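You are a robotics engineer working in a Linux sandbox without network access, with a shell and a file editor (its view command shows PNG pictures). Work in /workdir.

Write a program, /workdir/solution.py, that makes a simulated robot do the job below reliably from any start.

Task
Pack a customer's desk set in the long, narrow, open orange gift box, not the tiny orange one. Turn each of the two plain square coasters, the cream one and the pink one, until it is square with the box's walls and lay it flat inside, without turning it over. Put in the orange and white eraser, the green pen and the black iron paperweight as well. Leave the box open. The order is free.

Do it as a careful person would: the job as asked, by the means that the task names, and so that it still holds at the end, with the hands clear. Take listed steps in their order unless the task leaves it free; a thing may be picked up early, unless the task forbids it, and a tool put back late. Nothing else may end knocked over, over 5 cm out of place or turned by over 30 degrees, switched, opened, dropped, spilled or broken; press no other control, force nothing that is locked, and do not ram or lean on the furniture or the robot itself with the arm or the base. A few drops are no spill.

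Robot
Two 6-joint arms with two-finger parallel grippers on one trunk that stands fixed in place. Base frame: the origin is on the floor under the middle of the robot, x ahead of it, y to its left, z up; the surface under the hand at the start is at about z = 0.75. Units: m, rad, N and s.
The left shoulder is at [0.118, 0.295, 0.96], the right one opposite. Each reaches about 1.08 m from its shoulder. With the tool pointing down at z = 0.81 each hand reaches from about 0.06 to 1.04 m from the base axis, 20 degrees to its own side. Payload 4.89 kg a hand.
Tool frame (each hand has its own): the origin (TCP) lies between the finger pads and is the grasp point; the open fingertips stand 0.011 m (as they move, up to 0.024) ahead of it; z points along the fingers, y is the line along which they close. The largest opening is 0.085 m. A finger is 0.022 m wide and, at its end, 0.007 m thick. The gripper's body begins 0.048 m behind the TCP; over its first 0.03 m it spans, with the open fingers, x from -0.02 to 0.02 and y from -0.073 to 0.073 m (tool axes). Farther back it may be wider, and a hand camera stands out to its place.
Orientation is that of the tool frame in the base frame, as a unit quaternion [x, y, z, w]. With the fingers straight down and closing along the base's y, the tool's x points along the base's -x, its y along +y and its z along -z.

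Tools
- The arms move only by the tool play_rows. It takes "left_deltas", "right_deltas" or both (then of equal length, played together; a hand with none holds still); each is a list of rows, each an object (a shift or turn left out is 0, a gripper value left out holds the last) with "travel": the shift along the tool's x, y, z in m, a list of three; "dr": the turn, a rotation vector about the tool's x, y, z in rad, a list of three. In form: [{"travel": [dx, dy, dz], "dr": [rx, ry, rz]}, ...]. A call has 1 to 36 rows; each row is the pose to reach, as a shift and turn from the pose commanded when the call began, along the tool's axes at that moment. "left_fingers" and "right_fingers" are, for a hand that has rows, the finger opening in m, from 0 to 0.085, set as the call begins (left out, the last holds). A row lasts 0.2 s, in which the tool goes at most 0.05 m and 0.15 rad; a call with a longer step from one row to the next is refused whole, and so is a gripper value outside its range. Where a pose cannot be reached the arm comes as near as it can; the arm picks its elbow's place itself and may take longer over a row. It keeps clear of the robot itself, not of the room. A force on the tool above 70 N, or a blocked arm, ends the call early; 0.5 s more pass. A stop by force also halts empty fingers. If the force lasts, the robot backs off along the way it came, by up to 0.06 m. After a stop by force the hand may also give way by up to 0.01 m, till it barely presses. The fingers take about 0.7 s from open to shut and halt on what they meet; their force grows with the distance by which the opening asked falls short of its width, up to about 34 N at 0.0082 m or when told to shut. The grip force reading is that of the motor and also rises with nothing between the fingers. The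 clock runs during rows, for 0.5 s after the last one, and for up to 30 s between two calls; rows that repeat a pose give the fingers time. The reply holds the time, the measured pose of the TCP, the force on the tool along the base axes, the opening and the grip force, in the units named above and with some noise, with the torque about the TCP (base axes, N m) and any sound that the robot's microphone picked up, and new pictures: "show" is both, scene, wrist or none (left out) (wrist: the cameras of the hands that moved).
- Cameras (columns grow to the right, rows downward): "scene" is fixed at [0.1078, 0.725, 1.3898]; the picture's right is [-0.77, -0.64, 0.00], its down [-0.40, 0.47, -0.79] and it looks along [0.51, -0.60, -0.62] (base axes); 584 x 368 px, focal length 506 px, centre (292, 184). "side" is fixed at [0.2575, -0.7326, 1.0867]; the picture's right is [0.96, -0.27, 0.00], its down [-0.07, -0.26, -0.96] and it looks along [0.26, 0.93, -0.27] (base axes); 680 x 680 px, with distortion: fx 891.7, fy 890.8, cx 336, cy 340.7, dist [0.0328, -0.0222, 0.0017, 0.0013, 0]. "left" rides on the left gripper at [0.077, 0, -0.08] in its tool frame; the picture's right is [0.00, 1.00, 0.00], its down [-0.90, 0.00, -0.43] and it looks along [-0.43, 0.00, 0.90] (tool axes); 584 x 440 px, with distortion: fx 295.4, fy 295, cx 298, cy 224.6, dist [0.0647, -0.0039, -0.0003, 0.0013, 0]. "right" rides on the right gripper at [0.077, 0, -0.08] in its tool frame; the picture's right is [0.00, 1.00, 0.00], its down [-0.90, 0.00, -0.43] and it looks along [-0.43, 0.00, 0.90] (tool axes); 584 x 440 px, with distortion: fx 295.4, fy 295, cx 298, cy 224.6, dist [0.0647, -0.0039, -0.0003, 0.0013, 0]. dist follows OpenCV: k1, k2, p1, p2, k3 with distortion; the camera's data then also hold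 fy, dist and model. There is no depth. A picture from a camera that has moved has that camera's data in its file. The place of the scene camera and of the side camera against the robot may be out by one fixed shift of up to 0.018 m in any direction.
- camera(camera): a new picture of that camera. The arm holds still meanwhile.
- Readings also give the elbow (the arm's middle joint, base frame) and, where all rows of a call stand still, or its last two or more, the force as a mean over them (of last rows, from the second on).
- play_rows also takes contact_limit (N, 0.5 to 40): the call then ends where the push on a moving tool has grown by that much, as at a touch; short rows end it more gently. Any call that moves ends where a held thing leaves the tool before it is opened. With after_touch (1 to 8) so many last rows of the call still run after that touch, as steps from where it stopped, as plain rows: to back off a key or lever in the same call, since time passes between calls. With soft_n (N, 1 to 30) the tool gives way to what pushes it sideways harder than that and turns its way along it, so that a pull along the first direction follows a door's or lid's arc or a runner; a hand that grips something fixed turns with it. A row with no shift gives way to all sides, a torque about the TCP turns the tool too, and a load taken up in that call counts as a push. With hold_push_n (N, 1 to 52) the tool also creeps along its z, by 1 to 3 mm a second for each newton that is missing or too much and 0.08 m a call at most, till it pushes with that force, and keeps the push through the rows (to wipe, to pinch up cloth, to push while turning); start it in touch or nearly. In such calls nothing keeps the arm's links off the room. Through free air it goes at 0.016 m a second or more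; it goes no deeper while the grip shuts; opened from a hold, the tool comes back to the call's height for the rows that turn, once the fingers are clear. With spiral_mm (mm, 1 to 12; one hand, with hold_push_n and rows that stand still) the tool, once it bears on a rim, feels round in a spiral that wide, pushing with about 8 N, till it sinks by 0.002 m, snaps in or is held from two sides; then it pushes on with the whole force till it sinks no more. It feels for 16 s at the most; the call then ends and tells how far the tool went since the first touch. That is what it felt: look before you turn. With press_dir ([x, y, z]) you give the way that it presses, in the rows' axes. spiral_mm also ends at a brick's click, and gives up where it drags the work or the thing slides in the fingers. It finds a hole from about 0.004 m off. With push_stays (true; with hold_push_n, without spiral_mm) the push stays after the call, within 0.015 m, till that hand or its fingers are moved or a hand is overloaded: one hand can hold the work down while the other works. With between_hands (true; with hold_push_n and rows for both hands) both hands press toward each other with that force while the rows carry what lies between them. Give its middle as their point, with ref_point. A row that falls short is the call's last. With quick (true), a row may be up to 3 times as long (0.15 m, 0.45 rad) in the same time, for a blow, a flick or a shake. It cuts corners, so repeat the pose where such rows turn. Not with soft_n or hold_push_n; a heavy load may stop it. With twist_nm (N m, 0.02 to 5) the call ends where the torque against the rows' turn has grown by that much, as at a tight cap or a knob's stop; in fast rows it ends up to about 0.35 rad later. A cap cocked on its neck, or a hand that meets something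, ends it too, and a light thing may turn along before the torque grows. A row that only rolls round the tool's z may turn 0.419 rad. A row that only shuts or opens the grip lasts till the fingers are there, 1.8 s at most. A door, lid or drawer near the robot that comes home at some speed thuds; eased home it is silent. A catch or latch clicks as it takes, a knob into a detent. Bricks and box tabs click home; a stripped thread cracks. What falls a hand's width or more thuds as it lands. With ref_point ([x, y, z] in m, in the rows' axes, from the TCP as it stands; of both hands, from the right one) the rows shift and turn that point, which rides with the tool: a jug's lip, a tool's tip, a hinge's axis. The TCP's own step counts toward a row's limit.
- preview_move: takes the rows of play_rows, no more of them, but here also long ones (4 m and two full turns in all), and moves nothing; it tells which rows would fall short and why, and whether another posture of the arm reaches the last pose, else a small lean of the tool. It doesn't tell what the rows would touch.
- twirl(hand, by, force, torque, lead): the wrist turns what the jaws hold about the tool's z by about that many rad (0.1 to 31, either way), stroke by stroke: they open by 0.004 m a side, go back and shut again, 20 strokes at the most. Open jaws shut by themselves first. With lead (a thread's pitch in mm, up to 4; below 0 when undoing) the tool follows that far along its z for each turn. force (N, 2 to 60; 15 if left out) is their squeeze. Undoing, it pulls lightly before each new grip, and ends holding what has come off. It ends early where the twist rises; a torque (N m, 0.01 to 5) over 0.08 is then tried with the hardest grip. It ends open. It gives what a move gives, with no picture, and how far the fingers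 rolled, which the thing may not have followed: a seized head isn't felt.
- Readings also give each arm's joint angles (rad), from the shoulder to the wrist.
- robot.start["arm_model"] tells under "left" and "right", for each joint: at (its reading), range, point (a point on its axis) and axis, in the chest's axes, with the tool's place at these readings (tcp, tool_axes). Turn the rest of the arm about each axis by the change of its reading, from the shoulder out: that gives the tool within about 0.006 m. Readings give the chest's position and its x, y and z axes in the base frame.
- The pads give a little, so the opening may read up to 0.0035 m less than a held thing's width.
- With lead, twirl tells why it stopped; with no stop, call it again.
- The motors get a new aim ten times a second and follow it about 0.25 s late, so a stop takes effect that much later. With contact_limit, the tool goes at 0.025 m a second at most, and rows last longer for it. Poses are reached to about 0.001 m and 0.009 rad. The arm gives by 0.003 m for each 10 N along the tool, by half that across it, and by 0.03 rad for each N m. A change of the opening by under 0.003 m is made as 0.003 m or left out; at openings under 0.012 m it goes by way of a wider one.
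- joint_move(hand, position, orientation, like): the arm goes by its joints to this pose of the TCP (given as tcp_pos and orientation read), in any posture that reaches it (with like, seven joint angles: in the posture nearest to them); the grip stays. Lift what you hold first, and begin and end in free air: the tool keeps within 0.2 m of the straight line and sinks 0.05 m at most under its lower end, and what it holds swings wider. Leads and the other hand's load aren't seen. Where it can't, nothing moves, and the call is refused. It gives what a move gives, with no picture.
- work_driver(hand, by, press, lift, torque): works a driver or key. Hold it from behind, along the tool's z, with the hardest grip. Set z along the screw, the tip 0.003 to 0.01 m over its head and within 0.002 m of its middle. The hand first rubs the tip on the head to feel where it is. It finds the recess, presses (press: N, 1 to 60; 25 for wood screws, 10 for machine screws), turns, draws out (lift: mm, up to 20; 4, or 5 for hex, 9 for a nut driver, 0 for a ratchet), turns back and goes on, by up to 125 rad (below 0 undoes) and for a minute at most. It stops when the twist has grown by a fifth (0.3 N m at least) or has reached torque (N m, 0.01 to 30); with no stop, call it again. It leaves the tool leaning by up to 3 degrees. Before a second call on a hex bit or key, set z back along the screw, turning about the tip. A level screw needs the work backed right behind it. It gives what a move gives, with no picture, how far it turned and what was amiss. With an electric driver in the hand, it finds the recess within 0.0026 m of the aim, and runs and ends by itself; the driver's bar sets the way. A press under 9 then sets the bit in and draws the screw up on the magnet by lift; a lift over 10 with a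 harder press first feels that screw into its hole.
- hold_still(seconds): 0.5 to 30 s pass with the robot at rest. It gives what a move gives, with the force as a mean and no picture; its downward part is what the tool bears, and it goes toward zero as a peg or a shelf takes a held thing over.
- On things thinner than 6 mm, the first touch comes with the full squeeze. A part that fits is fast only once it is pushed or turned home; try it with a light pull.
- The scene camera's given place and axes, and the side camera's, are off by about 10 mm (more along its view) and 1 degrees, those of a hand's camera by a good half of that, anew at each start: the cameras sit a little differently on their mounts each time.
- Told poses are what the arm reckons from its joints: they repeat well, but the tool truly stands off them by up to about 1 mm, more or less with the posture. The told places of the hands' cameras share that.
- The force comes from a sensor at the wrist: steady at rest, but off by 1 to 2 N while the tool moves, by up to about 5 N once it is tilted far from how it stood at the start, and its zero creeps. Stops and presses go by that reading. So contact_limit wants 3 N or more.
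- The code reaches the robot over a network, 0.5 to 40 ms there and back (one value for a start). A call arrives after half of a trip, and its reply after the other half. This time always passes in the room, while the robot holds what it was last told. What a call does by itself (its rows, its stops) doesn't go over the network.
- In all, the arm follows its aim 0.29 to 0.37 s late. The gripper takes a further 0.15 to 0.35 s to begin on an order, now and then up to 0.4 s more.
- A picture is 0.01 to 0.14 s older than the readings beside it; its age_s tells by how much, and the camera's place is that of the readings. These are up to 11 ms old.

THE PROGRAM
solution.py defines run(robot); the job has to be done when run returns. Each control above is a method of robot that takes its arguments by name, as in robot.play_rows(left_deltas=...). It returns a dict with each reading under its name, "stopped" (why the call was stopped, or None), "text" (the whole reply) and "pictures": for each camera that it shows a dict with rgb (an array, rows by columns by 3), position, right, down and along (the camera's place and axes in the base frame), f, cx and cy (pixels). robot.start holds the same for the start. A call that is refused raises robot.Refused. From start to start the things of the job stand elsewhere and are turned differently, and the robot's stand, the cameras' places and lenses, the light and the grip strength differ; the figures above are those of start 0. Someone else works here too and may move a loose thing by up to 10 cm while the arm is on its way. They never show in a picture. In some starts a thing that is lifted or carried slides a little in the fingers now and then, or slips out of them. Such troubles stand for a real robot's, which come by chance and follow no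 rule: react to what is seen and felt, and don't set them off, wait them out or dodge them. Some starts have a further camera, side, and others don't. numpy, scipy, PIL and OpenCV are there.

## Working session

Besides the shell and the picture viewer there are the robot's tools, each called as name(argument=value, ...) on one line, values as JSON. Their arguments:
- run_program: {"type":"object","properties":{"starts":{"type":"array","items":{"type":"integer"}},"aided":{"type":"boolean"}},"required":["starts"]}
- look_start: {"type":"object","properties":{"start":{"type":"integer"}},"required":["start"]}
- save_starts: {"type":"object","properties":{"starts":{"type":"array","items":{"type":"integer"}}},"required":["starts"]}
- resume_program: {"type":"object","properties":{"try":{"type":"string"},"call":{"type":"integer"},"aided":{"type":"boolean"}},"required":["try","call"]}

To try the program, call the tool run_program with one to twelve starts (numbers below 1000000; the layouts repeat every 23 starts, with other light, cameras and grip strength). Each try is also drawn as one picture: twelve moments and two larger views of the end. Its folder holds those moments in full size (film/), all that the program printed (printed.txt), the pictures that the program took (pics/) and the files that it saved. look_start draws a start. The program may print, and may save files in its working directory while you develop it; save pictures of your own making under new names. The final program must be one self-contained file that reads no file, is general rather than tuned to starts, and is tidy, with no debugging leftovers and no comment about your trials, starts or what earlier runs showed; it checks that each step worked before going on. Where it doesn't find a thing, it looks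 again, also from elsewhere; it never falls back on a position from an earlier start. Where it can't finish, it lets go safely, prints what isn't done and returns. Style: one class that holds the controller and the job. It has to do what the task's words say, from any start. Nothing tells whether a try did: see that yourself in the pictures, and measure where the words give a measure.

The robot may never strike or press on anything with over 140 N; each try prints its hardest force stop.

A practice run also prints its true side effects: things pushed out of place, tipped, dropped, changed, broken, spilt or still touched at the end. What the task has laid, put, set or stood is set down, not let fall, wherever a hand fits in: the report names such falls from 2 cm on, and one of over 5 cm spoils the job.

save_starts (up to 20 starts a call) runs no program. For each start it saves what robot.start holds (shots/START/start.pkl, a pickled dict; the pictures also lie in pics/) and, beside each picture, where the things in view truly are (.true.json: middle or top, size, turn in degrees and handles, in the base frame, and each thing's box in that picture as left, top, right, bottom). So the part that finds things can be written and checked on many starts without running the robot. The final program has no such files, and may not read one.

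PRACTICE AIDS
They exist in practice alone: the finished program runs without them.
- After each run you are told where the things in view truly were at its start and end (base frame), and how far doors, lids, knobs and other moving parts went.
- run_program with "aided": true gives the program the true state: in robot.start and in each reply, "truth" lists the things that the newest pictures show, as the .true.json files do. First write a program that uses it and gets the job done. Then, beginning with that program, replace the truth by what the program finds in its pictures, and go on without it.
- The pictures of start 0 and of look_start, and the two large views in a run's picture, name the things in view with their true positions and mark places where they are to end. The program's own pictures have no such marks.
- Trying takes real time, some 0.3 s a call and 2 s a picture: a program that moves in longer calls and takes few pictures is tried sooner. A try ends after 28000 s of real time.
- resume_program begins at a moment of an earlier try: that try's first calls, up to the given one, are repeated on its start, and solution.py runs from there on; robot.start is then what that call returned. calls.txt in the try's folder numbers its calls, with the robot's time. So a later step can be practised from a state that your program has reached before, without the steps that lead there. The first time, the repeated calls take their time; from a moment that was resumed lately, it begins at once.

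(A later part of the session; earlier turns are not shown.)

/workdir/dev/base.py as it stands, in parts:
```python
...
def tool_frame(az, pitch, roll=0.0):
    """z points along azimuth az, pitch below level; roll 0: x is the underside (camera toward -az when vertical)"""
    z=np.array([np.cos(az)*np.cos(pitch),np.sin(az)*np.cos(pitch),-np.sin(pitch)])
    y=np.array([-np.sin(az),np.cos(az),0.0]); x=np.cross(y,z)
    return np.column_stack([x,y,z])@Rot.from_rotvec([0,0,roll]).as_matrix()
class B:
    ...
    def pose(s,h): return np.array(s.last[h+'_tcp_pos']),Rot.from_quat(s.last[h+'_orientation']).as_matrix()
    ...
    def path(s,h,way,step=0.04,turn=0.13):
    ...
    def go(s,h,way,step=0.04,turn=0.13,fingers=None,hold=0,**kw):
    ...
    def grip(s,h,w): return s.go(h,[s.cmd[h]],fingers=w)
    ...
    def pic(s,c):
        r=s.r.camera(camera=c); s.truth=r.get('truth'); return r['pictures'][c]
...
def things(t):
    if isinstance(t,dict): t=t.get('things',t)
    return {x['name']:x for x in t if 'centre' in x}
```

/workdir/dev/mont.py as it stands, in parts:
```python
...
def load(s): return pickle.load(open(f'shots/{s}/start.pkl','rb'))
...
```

```bash
cd /workdir; cat > dev/kin.py <<'E'
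import numpy as np
Z=np.array([0,0,1.0]); M=np.diag([1,-1,1.0])
def ik(h,p,R,flip=False):
    p=np.array(p,float)
    if h=='left': p=M@p; R=M@R@M
    base=np.array([0.06,-0.42,0.96]); z=R[:,2]; w3=p-0.242*z-base
    d=np.hypot(*w3[:2])
    if d<0.135: return None
    q1=np.arctan2(w3[1],w3[0])-np.arcsin(0.134/d)
    r=np.array([np.cos(q1),np.sin(q1),0]); n=np.array([-r[1],r[0],0])
    q6=np.arccos(np.clip(z@n,-1,1))*(-1 if flip else 1)
    m=(z-n*np.cos(q6))/np.sin(q6); l=np.cross(m,n)
    psi=np.arctan2(l@r,l[2]); w2=w3-0.1*l; a,b=w2@r,w2[2]
    c=(a*a+b*b-0.425**2-0.392**2)/(2*0.425*0.392)
    if abs(c)>1: return None
    q4=np.arccos(c); q2=np.arctan2(a,b)-np.arctan2(0.392*np.sin(q4),0.425+0.392*c)
    q5=(q2+q4-psi+np.pi/2+1.3)%(2*np.pi)-1.3
    q7=np.arctan2(R[:,0]@np.cross(z,-l),-R[:,0]@l)
    el=0.425*(np.sin(q2)*r+np.cos(q2)*Z); w1=w2-0.127*n
    caps=[(0.138*n,el+0.138*n,.05),(el+0.007*n,w1,.038),(w1-.02*n,w2,.04),(w2-.01*l,w3+.01*l,.04),(w3-.02*z,w3+.15*z,.04)]
    caps=[(a+base,b+base,c) for a,b,c in caps]
    if h=='left': caps=[(M@a,M@b,c) for a,b,c in caps]
    return np.array([q1,q2,0,q4,q5,q6,q7]),caps
def boxdist(P,lo,hi):
    d=np.maximum(lo-P,P-hi); return np.linalg.norm(np.maximum(d,0),axis=-1)+np.minimum(d.max(-1),0)
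def clear(caps,lo,hi):
    t=np.linspace(0,1,12)[:,None]
    return min(boxdist(a+(b-a)*t,np.array(lo),np.array(hi)).min()-r for a,b,r in caps)
BEAM=([-.15,-.52,.735],[.15,.52,.7975])
E
cat > dev/t1.py <<'E'
import sys; sys.path.insert(0,'dev')
from base import *; from kin import *
print(ik('right',[0.5152, 0.0665, 0.7745],Rot.from_quat([0.149, 0.989, 0.0, 0.001]).as_matrix())[0])
print(ik('left',[0.5999, 0.5212, 1.0281],Rot.from_quat([0,1, 0.0, 0.0]).as_matrix())[0])
for fl in(0,1):
    q,c=ik('right',[0.43,0,0.76],tool_frame(.5,.5,np.pi/2),fl); print(q,clear(c,*BEAM))
for h in ['right','left']:
  for fl in (0,1):
    for ex in (0.405,):
      for ph in (0,15,30,40):
        print(h,'flip',fl,'edge',ex,'pitch',ph)
        for y in (-0.1,0.05,0.2):
            o=[]
            for al in (-45,-30,-15,0,15,30,45):
                R=tool_frame(np.radians(al),np.radians(ph),np.pi/2)
                s=ik(h,np.array([ex-0.012,y,0.745])-0.04*R[:,2],R,fl)
                o.append('   --   ' if s is None else '%4d/%3d'%(1000*min(clear(s[1],*BEAM),clear(s[1][:4],[ex,-2,0],[1,2,.75])),abs(np.degrees(s[0][5]))))
            print('   y',y,*o)
E
python3 dev/t1.py
```

```text
[0.6166 0.6883 0.     1.649  2.3387 1.5722 0.9157]
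[-0.4317  0.134   0.      1.7241  1.8581  1.5708 -0.4317]
[0.674  1.0444 0.     2.2869 4.3956 1.7233 1.6549] 0.011934800027433447
[ 0.674   0.5624  0.      2.1477  0.6329 -1.7233 -1.4867] 0.07374874898687717
right flip 0 edge 0.405 pitch 0
   y -0.1  -10/163  -50/177  -60/166  -60/146  -60/119  -50/ 81  -10/ 38
   y 0.05  -10/157  -50/170  -60/174  -60/157  -60/136  -50/111  -10/ 82
   y 0.2    --     -50/166  -60/178  -60/162  -60/144  -50/123  -10/ 99
right flip 0 edge 0.405 pitch 15
   y -0.1    4/158  -18/164  -69/158  -69/142  -69/117  -48/ 82  -28/ 44
   y 0.05    4/153  -21/162  -62/163  -67/152  -69/133  -46/110   -7/ 82
   y 0.2    4/150  -22/160  -33/164  -69/156  -68/141  -43/121   -2/ 99
right flip 0 edge 0.405 pitch 30
   y -0.1   72/147   40/149   -5/144  -32/132  -44/111  -46/ 84  -35/ 55
   y 0.05   71/144   51/149   17/148  -19/140  -37/126  -45/106  -13/ 84
   y 0.2   70/142   51/148   34/149   -8/144  -32/132  -38/116   -2/ 97
right flip 0 edge 0.405 pitch 40
   y -0.1  109/139   75/139   42/134   19/123    7/107    4/ 85   13/ 63
   y 0.05  112/137   91/139   60/138   32/131   14/119    6/103   16/ 85
   y 0.2  112/135   91/139   73/139   42/134   21/125   12/112   25/ 96
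right flip 1 edge 0.405 pitch 0
   y -0.1  -10/163  -50/177  -69/166  -69/146  -69/119  -50/ 81  -10/ 38
   y 0.05  -10/157  -50/170  -69/174  -69/157  -69/136  -50/111  -10/ 82
   y 0.2    --       --     -69/178  -69/162  -69/144  -50/123  -10/ 99
right flip 1 edge 0.405 pitch 15
   y -0.1    1/158  -18/164  -26/158  -28/142  -29/117  -28/ 82    4/ 44
   y 0.05    4/153  -22/162  -25/163  -27/152  -28/133  -27/110    4/ 82
   y 0.2    --       --     -25/164  -27/156  -28/141  -27/121    4/ 99
right flip 1 edge 0.405 pitch 30
   y -0.1   62/147   51/149   39/144   36/132   39/111   44/ 84   63/ 55
   y 0.05   47/144   51/149   39/148   36/140   39/126   44/106   63/ 84
   y 0.2    --       --      39/149   36/144   39/132   45/116   64/ 97
right flip 1 edge 0.405 pitch 40
   y -0.1  112/139   91/139   79/134   76/123   79/107   91/ 85  107/ 63
   y 0.05  103/137   91/139   79/138   76/131   79/119   91/103  108/ 85
   y 0.2    --       --      79/139   76/134   79/125   91/112  108/ 96
left flip 0 edge 0.405 pitch 0
   y -0.1  -10/ 89  -50/116  -60/139  -60/159  -60/176  -50/169  -10/156
   y 0.05  -10/ 58  -50/ 95  -60/127  -60/151  -60/169  -50/174  -10/161
   y 0.2  -10/ 28    --     -60/ 85  -60/130  -60/156  -50/175  -10/170
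left flip 0 edge 0.405 pitch 15
   y -0.1   -5/ 89  -45/115  -69/136  -69/154  -52/164  -21/162    4/152
   y 0.05  -14/ 61  -48/ 95  -70/124  -68/146  -70/161  -18/164    4/157
   y 0.2  -42/ 20    --     -69/ 85  -70/127  -66/150  -62/163    4/162
left flip 0 edge 0.405 pitch 30
   y -0.1   -8/ 89  -42/110  -35/128  -15/142   24/149   51/149   71/143
   y 0.05  -25/ 67  -46/ 94  -42/118  -28/135    3/146   49/149   72/146
   y 0.2  -15/ 30  -33/ 48  -46/ 87  -41/118  -24/138   13/148   60/149
left flip 0 edge 0.405 pitch 40
   y -0.1   19/ 89    8/107   17/122   36/132   65/138   91/139  112/136
   y 0.05   12/ 72    4/ 93    9/112   23/127   49/136   82/139  112/138
   y 0.2   45/ 44   14/ 61    4/ 87    9/112   26/128   54/137   90/139
left flip 1 edge 0.405 pitch 0
   y -0.1  -10/ 89  -50/116  -69/139  -69/159  -69/176  -50/169  -10/156
   y 0.05  -10/ 58  -50/ 95  -69/127  -69/151  -69/169  -50/174  -10/161
   y 0.2  -10/ 28    --     -69/ 85  -69/130  -69/156  -50/175  -10/170
left flip 1 edge 0.405 pitch 15
   y -0.1    4/ 89  -27/115  -28/136  -27/154  -25/164  -24/162    4/152
   y 0.05    4/ 61  -28/ 95  -29/124  -28/146  -25/161  -18/164    3/157
   y 0.2  -41/ 20    --     -29/ 85  -28/127  -27/150  -23/163    0/162
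left flip 1 edge 0.405 pitch 30
   y -0.1   64/ 89   44/110   39/128   36/142   39/149   51/149   44/143
   y 0.05   63/ 67   44/ 94   39/118   36/135   39/146   51/149   56/146
   y 0.2   66/ 30   44/ 48   39/ 87   36/118   39/138   48/148   70/149
left flip 1 edge 0.405 pitch 40
   y -0.1  108/ 89   91/107   79/122   76/132   79/138   91/139  100/136
   y 0.05  107/ 72   91/ 93   79/112   76/127   79/136   91/139  112/138
   y 0.2  109/ 44   91/ 61   79/ 87   76/112   79/128   91/137  112/139
```

```bash
cd /workdir; cat > dev/e2.py <<'E'
def tip(w): return 0.011+0.013*np.sqrt(max(0,1-(w/0.085)**2))
def run(robot):
    b=B(robot); T=things(robot.start['truth']); h='right'; H=np.pi/2
    f=open('log.txt','w')
    def see(tag,cam='side',n='cream pulp coaster'):
        b.pic(cam); t=things(b.truth).get(n); L=b.last
        print(tag,t and (t['centre'],t['yaw'],t['tilt']),L[h+'_tcp_pos'],L[h+'_ft_force'],L[h+'_width'],L[h+'_grip_force'],L['stopped'],file=f,flush=True)
    c=T['cream pulp coaster']; edge=0.455; box=T['small persimmon gift box']
    ya=np.radians((c['yaw']+45)%90-45); cp=np.array(c['centre']); off=0.015
    p=cp+off*np.array([np.cos(ya),np.sin(ya),0]); p[2]=0.785
    b.go(h,[(p+[0,0,0.05],tool_frame(ya,H)),(p,None)],fingers=0.05)
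    b.go(h,[(p-[0,0,0.02],None)],step=0.003,contact_limit=3); z=b.cmd[h][0][2]
    b.go(h,[b.cmd[h]],hold=3,hold_push_n=6); see('press')
    g=np.array([edge+0.012,cp[1]-0.03,0.751])
    b.go(h,[([g[0]+off,g[1],b.cmd[h][0][2]],tool_frame(0,H))],step=0.008,hold=2,hold_push_n=6); see('drag')
    b.go(h,[(b.cmd[h][0]+[0,0,0.06],None)]); see('up',h)
    g=np.array(things(b.truth)['cream pulp coaster']['centre'])
    ph=np.radians(45); R=tool_frame(0,ph,H); w=0.036; d=0.02
    print('cam side',R[:,0],file=f)
    up=np.array([np.sin(ph),0,np.cos(ph)]); zt=R[:,2]
    def tcp(near,w): return near+up*w/2+zt*(d-tip(w))
    near=np.array([g[0]-0.045,g[1],0.75]); far=near+[0.09,0,0]
    p=tcp(near-up*0.002,w)
    b.go(h,[(p+[-0.03,0,0.1],R),(p+[-0.03,0,0],R)],fingers=w); see('pre')
    b.go(h,[(p,R)],step=0.005,contact_limit=4); see('in')
    def nr(a): return far+0.09*np.array([-np.cos(a),0,np.sin(a)])
    end=nr(ph)-up*w/2
    a1=np.arcsin((end[2]-0.75)/0.09)
    b.go(h,[(tcp(nr(a),w),R) for a in np.linspace(0,a1,8)[1:]],step=0.01); see('lift')
    b.grip(h,0.0); see('shut')
    b.go(h,[(b.cmd[h][0]+[0,0,0.07],R)],step=0.02); see('raised'); b.pic(h)
    t=things(b.truth)['cream pulp coaster']; P,Rm=b.pose(h); inh=Rm.T@(np.array(t['centre'])-P); print('inhand',inh,file=f)
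    az=np.radians((box['yaw']+45)%180-45); u=np.array([np.cos(az),np.sin(az),0]); bc=np.array(box['centre']); 
    R=tool_frame(az,ph,H); far=bc+u*0.090; far[2]=0.754
    p=far-R@(inh*[1,0,1]+[0,0,0.045])
    b.go(h,[([*b.cmd[h][0][:2],p[2]+0.075],None),(p+[0,0,0.075],R)],step=0.03); see('hover'); b.pic(h)
    b.go(h,[(p+[0,0,0.008],R)],step=0.01,contact_limit=4); b.go(h,[(p-[0,0,0.004],R)],step=0.002,contact_limit=3); see('down')
    w=0.03; b.grip(h,w); see('open')
    way=[]
    for s in np.linspace(0,1,10)[1:]:
        a=np.radians(35+(6-35)*s); pp=np.radians(45+25*s); Rr=tool_frame(az,pp,H); dd=0.016-0.012*s
        n=far+0.09*(-np.cos(a)*u+np.sin(a)*np.array([0,0,1])); upv=np.sin(pp)*u+np.cos(pp)*np.array([0,0,1])
        way.append((n+upv*w/2+Rr[:,2]*(dd-tip(w)),Rr))
    b.go(h,way[:5],contact_limit=5); see('half')
    b.go(h,way[5:],contact_limit=5); see('low')
    b.go(h,[(b.cmd[h][0]-u*0.01,None)],contact_limit=5); see('back')
    b.go(h,[(b.cmd[h][0]+[0,0,0.12],tool_frame(az,H,H))]); see('end',h); print(things(b.truth)['small persimmon gift box'],file=f)
E
cat dev/base.py dev/e2.py > solution.py
```

```text
(no output)
```

run_program(starts=[0], aided=true)

```text
start 0: the program ran to its end; ended at 37 s after 35 calls; force stops 0; side effects: none; picture: runs/004_start0/film.png
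truly, at the start (base frame, m): cream pulp coaster middle [0.544, 0.066, 0.751], turned -172.0 degrees; small persimmon gift box top [0.541, -0.211, 0.753], turned -131.0 degrees; pink pulp coaster middle [0.511, 0.196, 0.751], turned 8.0 degrees; pen middle [0.818, 0.347, 0.755], turned -9.0 degrees; eraser middle [0.538, 0.456, 0.756], turned -115.0 degrees; iron paperweight middle [0.696, 0.246, 0.77], turned -44.0 degrees; orange trinket box lid middle [0.758, -0.173, 0.857], turned -88.0 degrees; small persimmon gift box middle [0.541, -0.211, 0.778], turned -131.0 degrees; grass greeting card pack middle [0.635, 0.41, 0.753], turned -91.0 degrees; wave greeting card pack middle [0.532, 0.66, 0.753], turned -90.0 degrees; vine greeting card pack middle [0.75, 0.47, 0.753], turned -88.0 degrees; blossom greeting card pack middle [0.632, 0.7, 0.753], turned -87.0 degrees; scroll letter envelope pack middle [0.927, 0.478, 0.967], turned -90.0 degrees; large persimmon gift box lid middle [0.79, -0.205, 0.794], turned -89.0 degrees; orange trinket box middle [0.832, -0.17, 0.841], turned -88.0 degrees; grass letter envelope pack middle [0.929, 0.638, 0.967], turned -90.0 degrees
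truly, at the end (base frame, m): cream pulp coaster middle [0.571, -0.176, 0.754], turned -131.0 degrees; small persimmon gift box top [0.541, -0.211, 0.753], turned -131.0 degrees; pink pulp coaster middle [0.511, 0.196, 0.751], turned 8.0 degrees; pen middle [0.818, 0.347, 0.755], turned -9.0 degrees; eraser middle [0.538, 0.456, 0.756], turned -115.0 degrees; iron paperweight middle [0.696, 0.246, 0.77], turned -44.0 degrees; small persimmon gift box middle [0.541, -0.211, 0.778], turned -131.0 degrees; orange trinket box lid middle [0.758, -0.173, 0.857], turned -88.0 degrees; large persimmon gift box lid middle [0.79, -0.205, 0.794], turned -89.0 degrees; small persimmon gift box lid middle [0.65, -0.43, 0.772], turned 0.0 degrees; large persimmon gift box middle [0.79, -0.205, 0.784], turned -89.0 degrees; grass greeting card pack middle [0.635, 0.41, 0.753], turned -91.0 degrees; orange trinket box middle [0.832, -0.17, 0.841], turned -88.0 degrees; wave greeting card pack middle [0.532, 0.66, 0.753], turned -90.0 degrees; vine greeting card pack middle [0.75, 0.47, 0.753], turned -88.0 degrees; blossom greeting card pack middle [0.632, 0.7, 0.753], turned -87.0 degrees
```

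```bash
cd /workdir; cat runs/004_start0/log.txt; cat > dev/tile.py <<'E'
import sys,glob,cv2,numpy as np
def tile(ims,cols,w,out):
    ims=[cv2.resize(i,(w,int(w*ims[0].shape[0]/ims[0].shape[1])),interpolation=cv2.INTER_AREA) for i in ims]
    while len(ims)%cols: ims.append(np.zeros_like(ims[0]))
    cv2.imwrite(out,np.vstack([np.hstack(ims[i:i+cols]) for i in range(0,len(ims),cols)]),[1,88])
if __name__=='__main__':
    cols,w=int(sys.argv[1]),int(sys.argv[2]); ims=[]
    for f in sys.argv[3:]:
        i=cv2.imread(f); cv2.putText(i,f.split('/')[-1][:-4],(5,25),0,0.8,(0,255,0),2); ims.append(i)
    tile(ims,cols,w,'dev/v.jpg')
E
python3 -c "
import sys,glob,cv2; sys.path.insert(0,'dev'); from tile import tile
F=sorted(glob.glob('runs/004_start0/pics/*side.png'))[2:]
tile([cv2.imread(f)[200:680,150:680] for f in F],4,360,'dev/v.jpg')"
```

```text
press ([0.544, 0.066, 0.751], -172.0, 0) [0.5593, 0.0689, 0.7728] [0.9, 0.7, 5.8] 0.0503 0.9 None
drag ([0.476, 0.041, 0.751], -179.0, 0) [0.483, 0.0362, 0.7728] [1.3, 0.7, 5.1] 0.0503 0.8 None
up ([0.476, 0.041, 0.751], -179.0, 0) [0.482, 0.035, 0.8296] [0.1, 0.2, -0.3] 0.0503 0.1 None
cam side [-0.  1. -0.]
pre ([0.476, 0.041, 0.751], -179.0, 0) [0.4093, 0.0406, 0.76] [-0.3, -0.4, -0.6] 0.0364 0.1 None
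in ([0.476, 0.041, 0.751], -179.0, 0) [0.439, 0.0409, 0.7603] [-0.5, -0.7, -0.9] 0.0364 0.1 None
lift ([0.488, 0.04, 0.773], -179.0, 30) [0.4566, 0.0402, 0.8124] [0.2, -0.2, -1.1] 0.0364 0.0 None
shut ([0.495, 0.04, 0.781], 180.0, 42) [0.4567, 0.0404, 0.8158] [-0.6, -0.2, 4.7] 0.0024 28.0 None
raised ([0.493, 0.04, 0.846], 180.0, 45) [0.4567, 0.0406, 0.8828] [0.3, -0.8, -0.9] 0.002 27.5 None
inhand [-0.0002 -0.0001  0.0517]
hover ([0.578, -0.168, 0.858], -131.0, 45) [0.5535, -0.1957, 0.8951] [0.6, -0.9, -0.3] 0.002 27.4 None
down ([0.577, -0.168, 0.785], -131.0, 45) [0.5528, -0.1954, 0.8219] [0.6, -1.1, 0.3] 0.002 27.2 stopped in row 6 (right hand): the force on the tool changed by as much as was asked; the commanded pose now lies on the row's line, as far along as the tool got
open ([0.574, -0.172, 0.78], -131.0, 36) [0.5527, -0.1954, 0.822] [0.7, -1.4, -0.1] 0.0299 0.0 None
half ([0.572, -0.175, 0.769], -131.0, 19) [0.5477, -0.2038, 0.8028] [0.2, -0.5, -0.2] 0.0299 0.1 None
low ([0.571, -0.176, 0.754], -131.0, 0) [0.546, -0.205, 0.7876] [0.0, -0.6, 0.2] 0.0299 0.1 None
back ([0.571, -0.176, 0.754], -131.0, 0) [0.5399, -0.2124, 0.7871] [0.4, -0.7, -0.2] 0.0299 0.1 None
end ([0.571, -0.176, 0.754], -131.0, 0) [0.5399, -0.2124, 0.9072] [-0.4, -0.2, -0.1] 0.0299 0.1 None
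{'name': 'small persimmon gift box', 'centre': [0.541, -0.211, 0.778], 'size': [0.202, 0.11, 0.056], 'yaw': -131.0, 'tilt': 0, 'foot_top_z': [0.75, 0.806]}
```

View /workdir/dev/v.jpg

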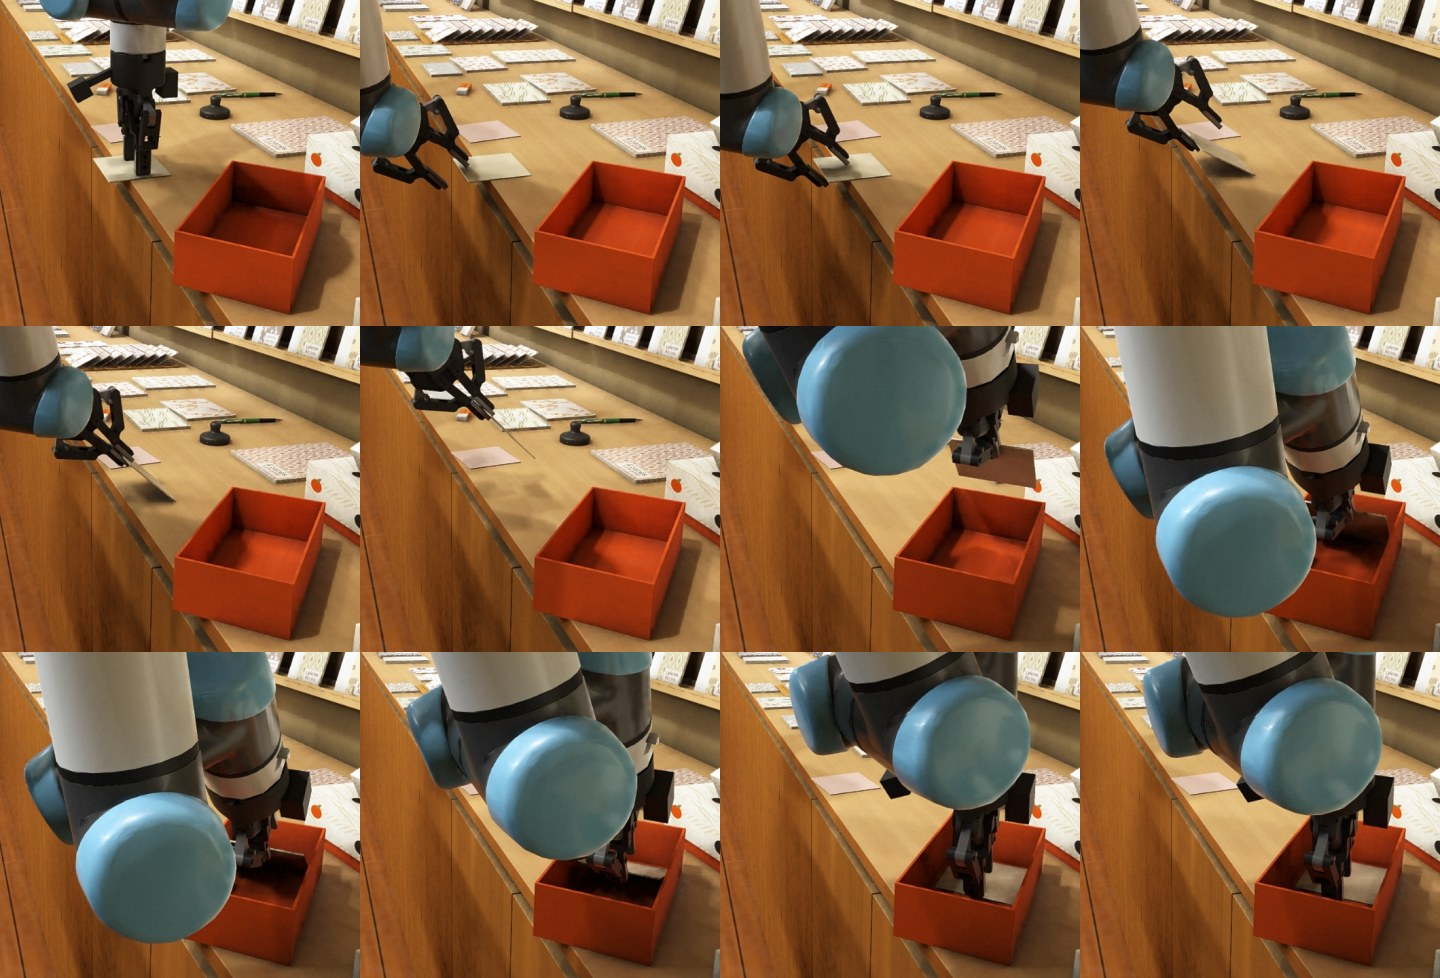

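```bash
cd /workdir; cat > dev/e3.py <<'E'
def run(robot):
    b=B(robot); H=np.pi/2; out=[]; T=things(robot.start['truth']); rad=np.radians
    def lean(az,fw,sd): return tool_frame(rad(az),H)@Rot.from_rotvec([rad(sd),-rad(fw),0]).as_matrix()
    def look(h,tag,tg,R,D):
        b.go(h,[(np.array([tg[0],tg[1],0.75])-R[:,2]*D,R)],hold=2,step=0.05,turn=0.149)
        p=b.pic(h); T.update(things(b.truth))
        out.append(dict(h=h,tag=tag,pic=p,pose=b.pose(h),w=b.last[h+'_width'],truth=b.truth,short=b.last['stopped']))
    D=tool_frame(0,H)
    b.go('right',[([0.45,-0.55,1.1],D)],step=0.05)
    for a in [((0.62,0.40),0,0,0,0.36),((0.68,0.40),55,15,0,0.27),((0.68,0.40),-55,0,0,0.27),((0.70,0.30),0,25,0,0.30),((0.60,0.40),0,-15,20,0.27),((0.52,0.25),0,0,-15,0.33)]:
        look('left','cal',a[0],lean(*a[1:4]),a[4])
    for n in ['pen','eraser','iron paperweight']:
        c=T[n]['centre']; far=c[0]>0.68
        look('left',n,c,lean(-15,30 if far else 0,0),0.14)
    b.go('left',[(b.cmd['left'][0]+[-0.05,0,0.12],None),([0.45,0.62,1.1],D)],step=0.05)
    for a in [((0.55,-0.25),0,0,0,0.36),((0.55,0.0),0,0,0,0.36),((0.66,0.05),60,10,0,0.28),((0.66,0.0),-50,0,0,0.28),((0.70,0.05),0,25,0,0.30),((0.62,0.0),0,-10,-20,0.28)]:
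        look('right','cal',a[0],lean(*a[1:4]),a[4])
    for n in ['cream pulp coaster','pink pulp coaster']:
        look('right',n,T[n]['centre'],D,0.13)
    look('right','box',T['small persimmon gift box']['centre'],lean(0,-10,0),0.26)
    pickle.dump((out,T),open('data.pkl','wb'))
E
cat dev/base.py dev/e3.py > solution.py
```

```text
(no output)
```

run_program(starts=[0,12,13,14], aided=true)

```text
start 0: the program ran to its end; ended at 51 s after 38 calls; force stops 0; side effects: none; picture: runs/005_start0/film.png
truly, at the start (base frame, m): cream pulp coaster middle [0.544, 0.066, 0.751], turned -172.0 degrees; small persimmon gift box top [0.541, -0.211, 0.753], turned -131.0 degrees; pink pulp coaster middle [0.511, 0.196, 0.751], turned 8.0 degrees; pen middle [0.818, 0.347, 0.755], turned -9.0 degrees; eraser middle [0.538, 0.456, 0.756], turned -115.0 degrees; iron paperweight middle [0.696, 0.246, 0.77], turned -44.0 degrees; orange trinket box lid middle [0.758, -0.173, 0.857], turned -88.0 degrees; small persimmon gift box middle [0.541, -0.211, 0.778], turned -131.0 degrees; grass greeting card pack middle [0.635, 0.41, 0.753], turned -91.0 degrees; wave greeting card pack middle [0.532, 0.66, 0.753], turned -90.0 degrees; vine greeting card pack middle [0.75, 0.47, 0.753], turned -88.0 degrees; blossom greeting card pack middle [0.632, 0.7, 0.753], turned -87.0 degrees; scroll letter envelope pack middle [0.927, 0.478, 0.967], turned -90.0 degrees; large persimmon gift box lid middle [0.79, -0.205, 0.794], turned -89.0 degrees; orange trinket box middle [0.832, -0.17, 0.841], turned -88.0 degrees; grass letter envelope pack middle [0.929, 0.638, 0.967], turned -90.0 degrees
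truly, at the end (base frame, m): cream pulp coaster middle [0.544, 0.066, 0.751], turned -172.0 degrees; small persimmon gift box top [0.541, -0.211, 0.753], turned -131.0 degrees; pink pulp coaster middle [0.511, 0.196, 0.751], turned 8.0 degrees; pen middle [0.818, 0.347, 0.755], turned -9.0 degrees; eraser middle [0.538, 0.456, 0.756], turned -115.0 degrees; iron paperweight middle [0.696, 0.246, 0.77], turned -44.0 degrees; orange trinket box lid middle [0.758, -0.173, 0.857], turned -88.0 degrees; small persimmon gift box middle [0.541, -0.211, 0.778], turned -131.0 degrees; large persimmon gift box lid middle [0.79, -0.205, 0.794], turned -89.0 degrees; orange trinket box middle [0.832, -0.17, 0.841], turned -88.0 degrees; large persimmon gift box middle [0.79, -0.205, 0.784], turned -89.0 degrees; small persimmon gift box lid middle [0.65, -0.43, 0.772], turned 0.0 degrees; wave greeting card pack middle [0.532, 0.66, 0.753], turned -90.0 degrees; blossom greeting card pack middle [0.632, 0.7, 0.753], turned -87.0 degrees; blossom letter envelope pack middle [0.927, 0.009, 0.967], turned -90.0 degrees; grass greeting card pack middle [0.635, 0.41, 0.753], turned -91.0 degrees

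start 12: the program ran to its end; ended at 52 s after 38 calls; force stops 0; side effects: none; picture: runs/005_start12/film.png
truly, at the start (base frame, m): cream pulp coaster middle [0.488, -0.109, 0.751], turned 75.0 degrees; small persimmon gift box top [0.506, -0.312, 0.753], turned 27.0 degrees; pink pulp coaster middle [0.526, 0.108, 0.751], turned -160.0 degrees; pen middle [0.807, 0.273, 0.755], turned -90.0 degrees; eraser middle [0.456, 0.266, 0.756], turned 69.0 degrees; iron paperweight middle [0.558, 0.003, 0.77], turned -130.0 degrees; orange trinket box lid middle [0.708, -0.273, 0.857], turned -88.0 degrees; blossom letter envelope pack middle [0.877, -0.091, 0.967], turned -90.0 degrees; orange trinket box middle [0.782, -0.27, 0.841], turned -88.0 degrees; large persimmon gift box lid middle [0.74, -0.305, 0.794], turned -89.0 degrees; fern letter envelope pack middle [0.876, -0.105, 1.162], turned -90.0 degrees; grass letter envelope pack middle [0.877, 0.367, 1.163], turned -90.0 degrees; lozenge postcard pack middle [0.879, -0.332, 1.054], turned -90.0 degrees; large persimmon gift box middle [0.74, -0.305, 0.784], turned -89.0 degrees; scroll letter envelope pack middle [0.877, 0.378, 0.967], turned -90.0 degrees; lozenge greeting card pack middle [0.74, 0.0, 0.753], turned -89.0 degrees
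truly, at the end (base frame, m): cream pulp coaster middle [0.488, -0.109, 0.751], turned 75.0 degrees; small persimmon gift box top [0.506, -0.312, 0.753], turned 27.0 degrees; pink pulp coaster middle [0.526, 0.108, 0.751], turned -160.0 degrees; pen middle [0.807, 0.273, 0.755], turned -90.0 degrees; eraser middle [0.456, 0.266, 0.756], turned 69.0 degrees; iron paperweight middle [0.558, 0.003, 0.77], turned -130.0 degrees; orange trinket box lid middle [0.708, -0.273, 0.857], turned -88.0 degrees; small persimmon gift box middle [0.506, -0.312, 0.778], turned 27.0 degrees; large persimmon gift box lid middle [0.74, -0.305, 0.794], turned -89.0 degrees; orange trinket box middle [0.782, -0.27, 0.841], turned -88.0 degrees; large persimmon gift box middle [0.74, -0.305, 0.784], turned -89.0 degrees; small persimmon gift box lid middle [0.6, -0.53, 0.772], turned 0.0 degrees; lozenge postcard pack middle [0.879, -0.332, 1.054], turned -90.0 degrees; wave greeting card pack middle [0.482, 0.56, 0.753], turned -90.0 degrees; blossom greeting card pack middle [0.582, 0.6, 0.753], turned -87.0 degrees; fern postcard pack middle [0.876, -0.485, 1.054], turned -90.0 degrees

start 13: the program ran to its end; ended at 49 s after 38 calls; force stops 0; side effects: none; picture: runs/005_start13/film.png
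truly, at the start (base frame, m): cream pulp coaster middle [0.553, -0.028, 0.751], turned 1.0 degrees; small persimmon gift box top [0.599, -0.293, 0.753], turned -82.0 degrees; pink pulp coaster middle [0.497, 0.068, 0.751], turned -84.0 degrees; pen middle [0.515, 0.176, 0.755], turned -5.0 degrees; eraser middle [0.756, 0.269, 0.756], turned -52.0 degrees; iron paperweight middle [0.866, 0.189, 0.77], turned 16.0 degrees; orange trinket box lid middle [0.758, -0.223, 0.857], turned -88.0 degrees; grass greeting card pack middle [0.635, 0.36, 0.753], turned -91.0 degrees; orange trinket box middle [0.832, -0.22, 0.841], turned -88.0 degrees; large persimmon gift box lid middle [0.79, -0.255, 0.794], turned -89.0 degrees; small persimmon gift box middle [0.599, -0.293, 0.778], turned -82.0 degrees; lozenge postcard pack middle [0.929, -0.282, 1.054], turned -90.0 degrees; large persimmon gift box middle [0.79, -0.255, 0.784], turned -89.0 degrees; vine greeting card pack middle [0.75, 0.42, 0.753], turned -88.0 degrees; blossom letter envelope pack middle [0.927, -0.041, 0.967], turned -90.0 degrees; fern letter envelope pack middle [0.926, -0.055, 1.162], turned -90.0 degrees
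truly, at the end (base frame, m): cream pulp coaster middle [0.553, -0.028, 0.751], turned 1.0 degrees; small persimmon gift box top [0.599, -0.293, 0.753], turned -82.0 degrees; pink pulp coaster middle [0.497, 0.068, 0.751], turned -84.0 degrees; pen middle [0.515, 0.176, 0.755], turned -5.0 degrees; eraser middle [0.756, 0.269, 0.756], turned -52.0 degrees; iron paperweight middle [0.866, 0.189, 0.77], turned 16.0 degrees; orange trinket box lid middle [0.758, -0.223, 0.857], turned -88.0 degrees; small persimmon gift box middle [0.599, -0.293, 0.778], turned -82.0 degrees; large persimmon gift box lid middle [0.79, -0.255, 0.794], turned -89.0 degrees; orange trinket box middle [0.832, -0.22, 0.841], turned -88.0 degrees; large persimmon gift box middle [0.79, -0.255, 0.784], turned -89.0 degrees; lozenge postcard pack middle [0.929, -0.282, 1.054], turned -90.0 degrees; small persimmon gift box lid middle [0.65, -0.48, 0.772], turned 0.0 degrees; fern postcard pack middle [0.926, -0.435, 1.054], turned -90.0 degrees; wave greeting card pack middle [0.532, 0.61, 0.753], turned -90.0 degrees; scroll postcard pack middle [0.929, -0.272, 1.247], turned -90.0 degrees

start 14: the program ran to its end; ended at 49 s after 38 calls; force stops 0; side effects: none; picture: runs/005_start14/film.png
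truly, at the start (base frame, m): cream pulp coaster middle [0.51, -0.172, 0.751], turned 163.0 degrees; small persimmon gift box top [0.587, -0.358, 0.753], turned 89.0 degrees; pink pulp coaster middle [0.501, -0.008, 0.751], turned 91.0 degrees; pen middle [0.596, 0.099, 0.755], turned 168.0 degrees; eraser middle [0.496, 0.263, 0.756], turned -112.0 degrees; iron paperweight middle [0.837, 0.188, 0.77], turned -16.0 degrees; orange trinket box lid middle [0.758, -0.323, 0.857], turned -88.0 degrees; large persimmon gift box lid middle [0.79, -0.355, 0.794], turned -89.0 degrees; orange trinket box middle [0.832, -0.32, 0.841], turned -88.0 degrees; small persimmon gift box middle [0.587, -0.358, 0.778], turned 89.0 degrees; large persimmon gift box middle [0.79, -0.355, 0.784], turned -89.0 degrees; lozenge postcard pack middle [0.929, -0.382, 1.054], turned -90.0 degrees; grass letter envelope pack middle [0.927, 0.317, 1.163], turned -90.0 degrees; scroll letter envelope pack middle [0.927, 0.328, 0.967], turned -90.0 degrees; blossom letter envelope pack middle [0.927, -0.141, 0.967], turned -90.0 degrees; grass greeting card pack middle [0.635, 0.26, 0.753], turned -91.0 degrees
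truly, at the end (base frame, m): cream pulp coaster middle [0.51, -0.172, 0.751], turned 163.0 degrees; small persimmon gift box top [0.587, -0.358, 0.753], turned 89.0 degrees; pink pulp coaster middle [0.501, -0.008, 0.751], turned 91.0 degrees; pen middle [0.596, 0.099, 0.755], turned 168.0 degrees; eraser middle [0.496, 0.263, 0.756], turned -112.0 degrees; iron paperweight middle [0.837, 0.188, 0.77], turned -16.0 degrees; orange trinket box lid middle [0.758, -0.323, 0.857], turned -88.0 degrees; small persimmon gift box middle [0.587, -0.358, 0.778], turned 89.0 degrees; large persimmon gift box lid middle [0.79, -0.355, 0.794], turned -89.0 degrees; orange trinket box middle [0.832, -0.32, 0.841], turned -88.0 degrees; large persimmon gift box middle [0.79, -0.355, 0.784], turned -89.0 degrees; lozenge postcard pack middle [0.929, -0.382, 1.054], turned -90.0 degrees; small persimmon gift box lid middle [0.65, -0.58, 0.772], turned 0.0 degrees; fern postcard pack middle [0.926, -0.535, 1.054], turned -90.0 degrees; blossom letter envelope pack middle [0.927, -0.141, 0.967], turned -90.0 degrees; wave greeting card pack middle [0.532, 0.51, 0.753], turned -90.0 degrees
```

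```bash
cd /workdir; python3 -c "
import sys,glob,cv2,pickle; sys.path.insert(0,'dev'); from tile import tile
D,T=pickle.load(open('runs/005_start14/data.pkl','rb'))
print([d['short'] for d in D if d['short']])
D0,T=pickle.load(open('runs/005_start0/data.pkl','rb'))
ims=[d['pic']['rgb'][...,::-1].copy() for d in D+D0[6:8]]
tile(ims,4,440,'dev/v.jpg')
ims=[]
for s in (0,12,13,14):
    D,T=pickle.load(open(f'runs/005_start{s}/data.pkl','rb'))
    ims.append(cv2.resize(D[8]['pic']['rgb'][100:300,190:390,::-1],None,fx=2,fy=2,interpolation=cv2.INTER_CUBIC))
tile(ims,4,400,'dev/v2.jpg')
for s in range(40):
    st=pickle.load(open(f'shots/{s}/start.pkl','rb')); o=[]
    for h in('left','right'):
        p=st['pictures'][h]; o+=[p['f'],p['rgb'].shape[:2],(p['position']-st[h+'_tcp_pos']).round(3),p['along'][0].round(2),p['dist'][0]]
    if s<14: print(s,*o[:5],o[5])
"
```

```text
[]
0 295.4 (440, 584) [-0.077  0.     0.08 ] 0.43 0.0647 295.4
1 295.4 (440, 584) [-0.077 -0.001  0.08 ] 0.43 0.0647 295.4
2 295.4 (440, 584) [-0.077 -0.     0.08 ] 0.43 0.0647 295.4
3 295.4 (440, 584) [-0.077  0.     0.08 ] 0.43 0.0647 295.4
4 295.4 (440, 584) [-0.077  0.     0.08 ] 0.43 0.0647 295.4
5 295.4 (440, 584) [-0.077  0.     0.08 ] 0.43 0.0647 295.4
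6 295.4 (440, 584) [-0.077  0.     0.08 ] 0.43 0.0647 295.4
7 295.4 (440, 584) [-0.077 -0.     0.08 ] 0.43 0.0647 295.4
8 295.4 (440, 584) [-0.077  0.     0.081] 0.43 0.0647 295.4
9 295.4 (440, 584) [-0.077 -0.     0.08 ] 0.43 0.0647 295.4
10 295.4 (440, 584) [-0.077  0.     0.08 ] 0.43 0.0647 295.4
11 295.4 (440, 584) [-0.077  0.     0.08 ] 0.43 0.0647 295.4
12 295.4 (440, 584) [-0.077  0.     0.079] 0.43 0.0647 295.4
13 295.4 (440, 584) [-0.077 -0.     0.08 ] 0.43 0.0647 295.4
```

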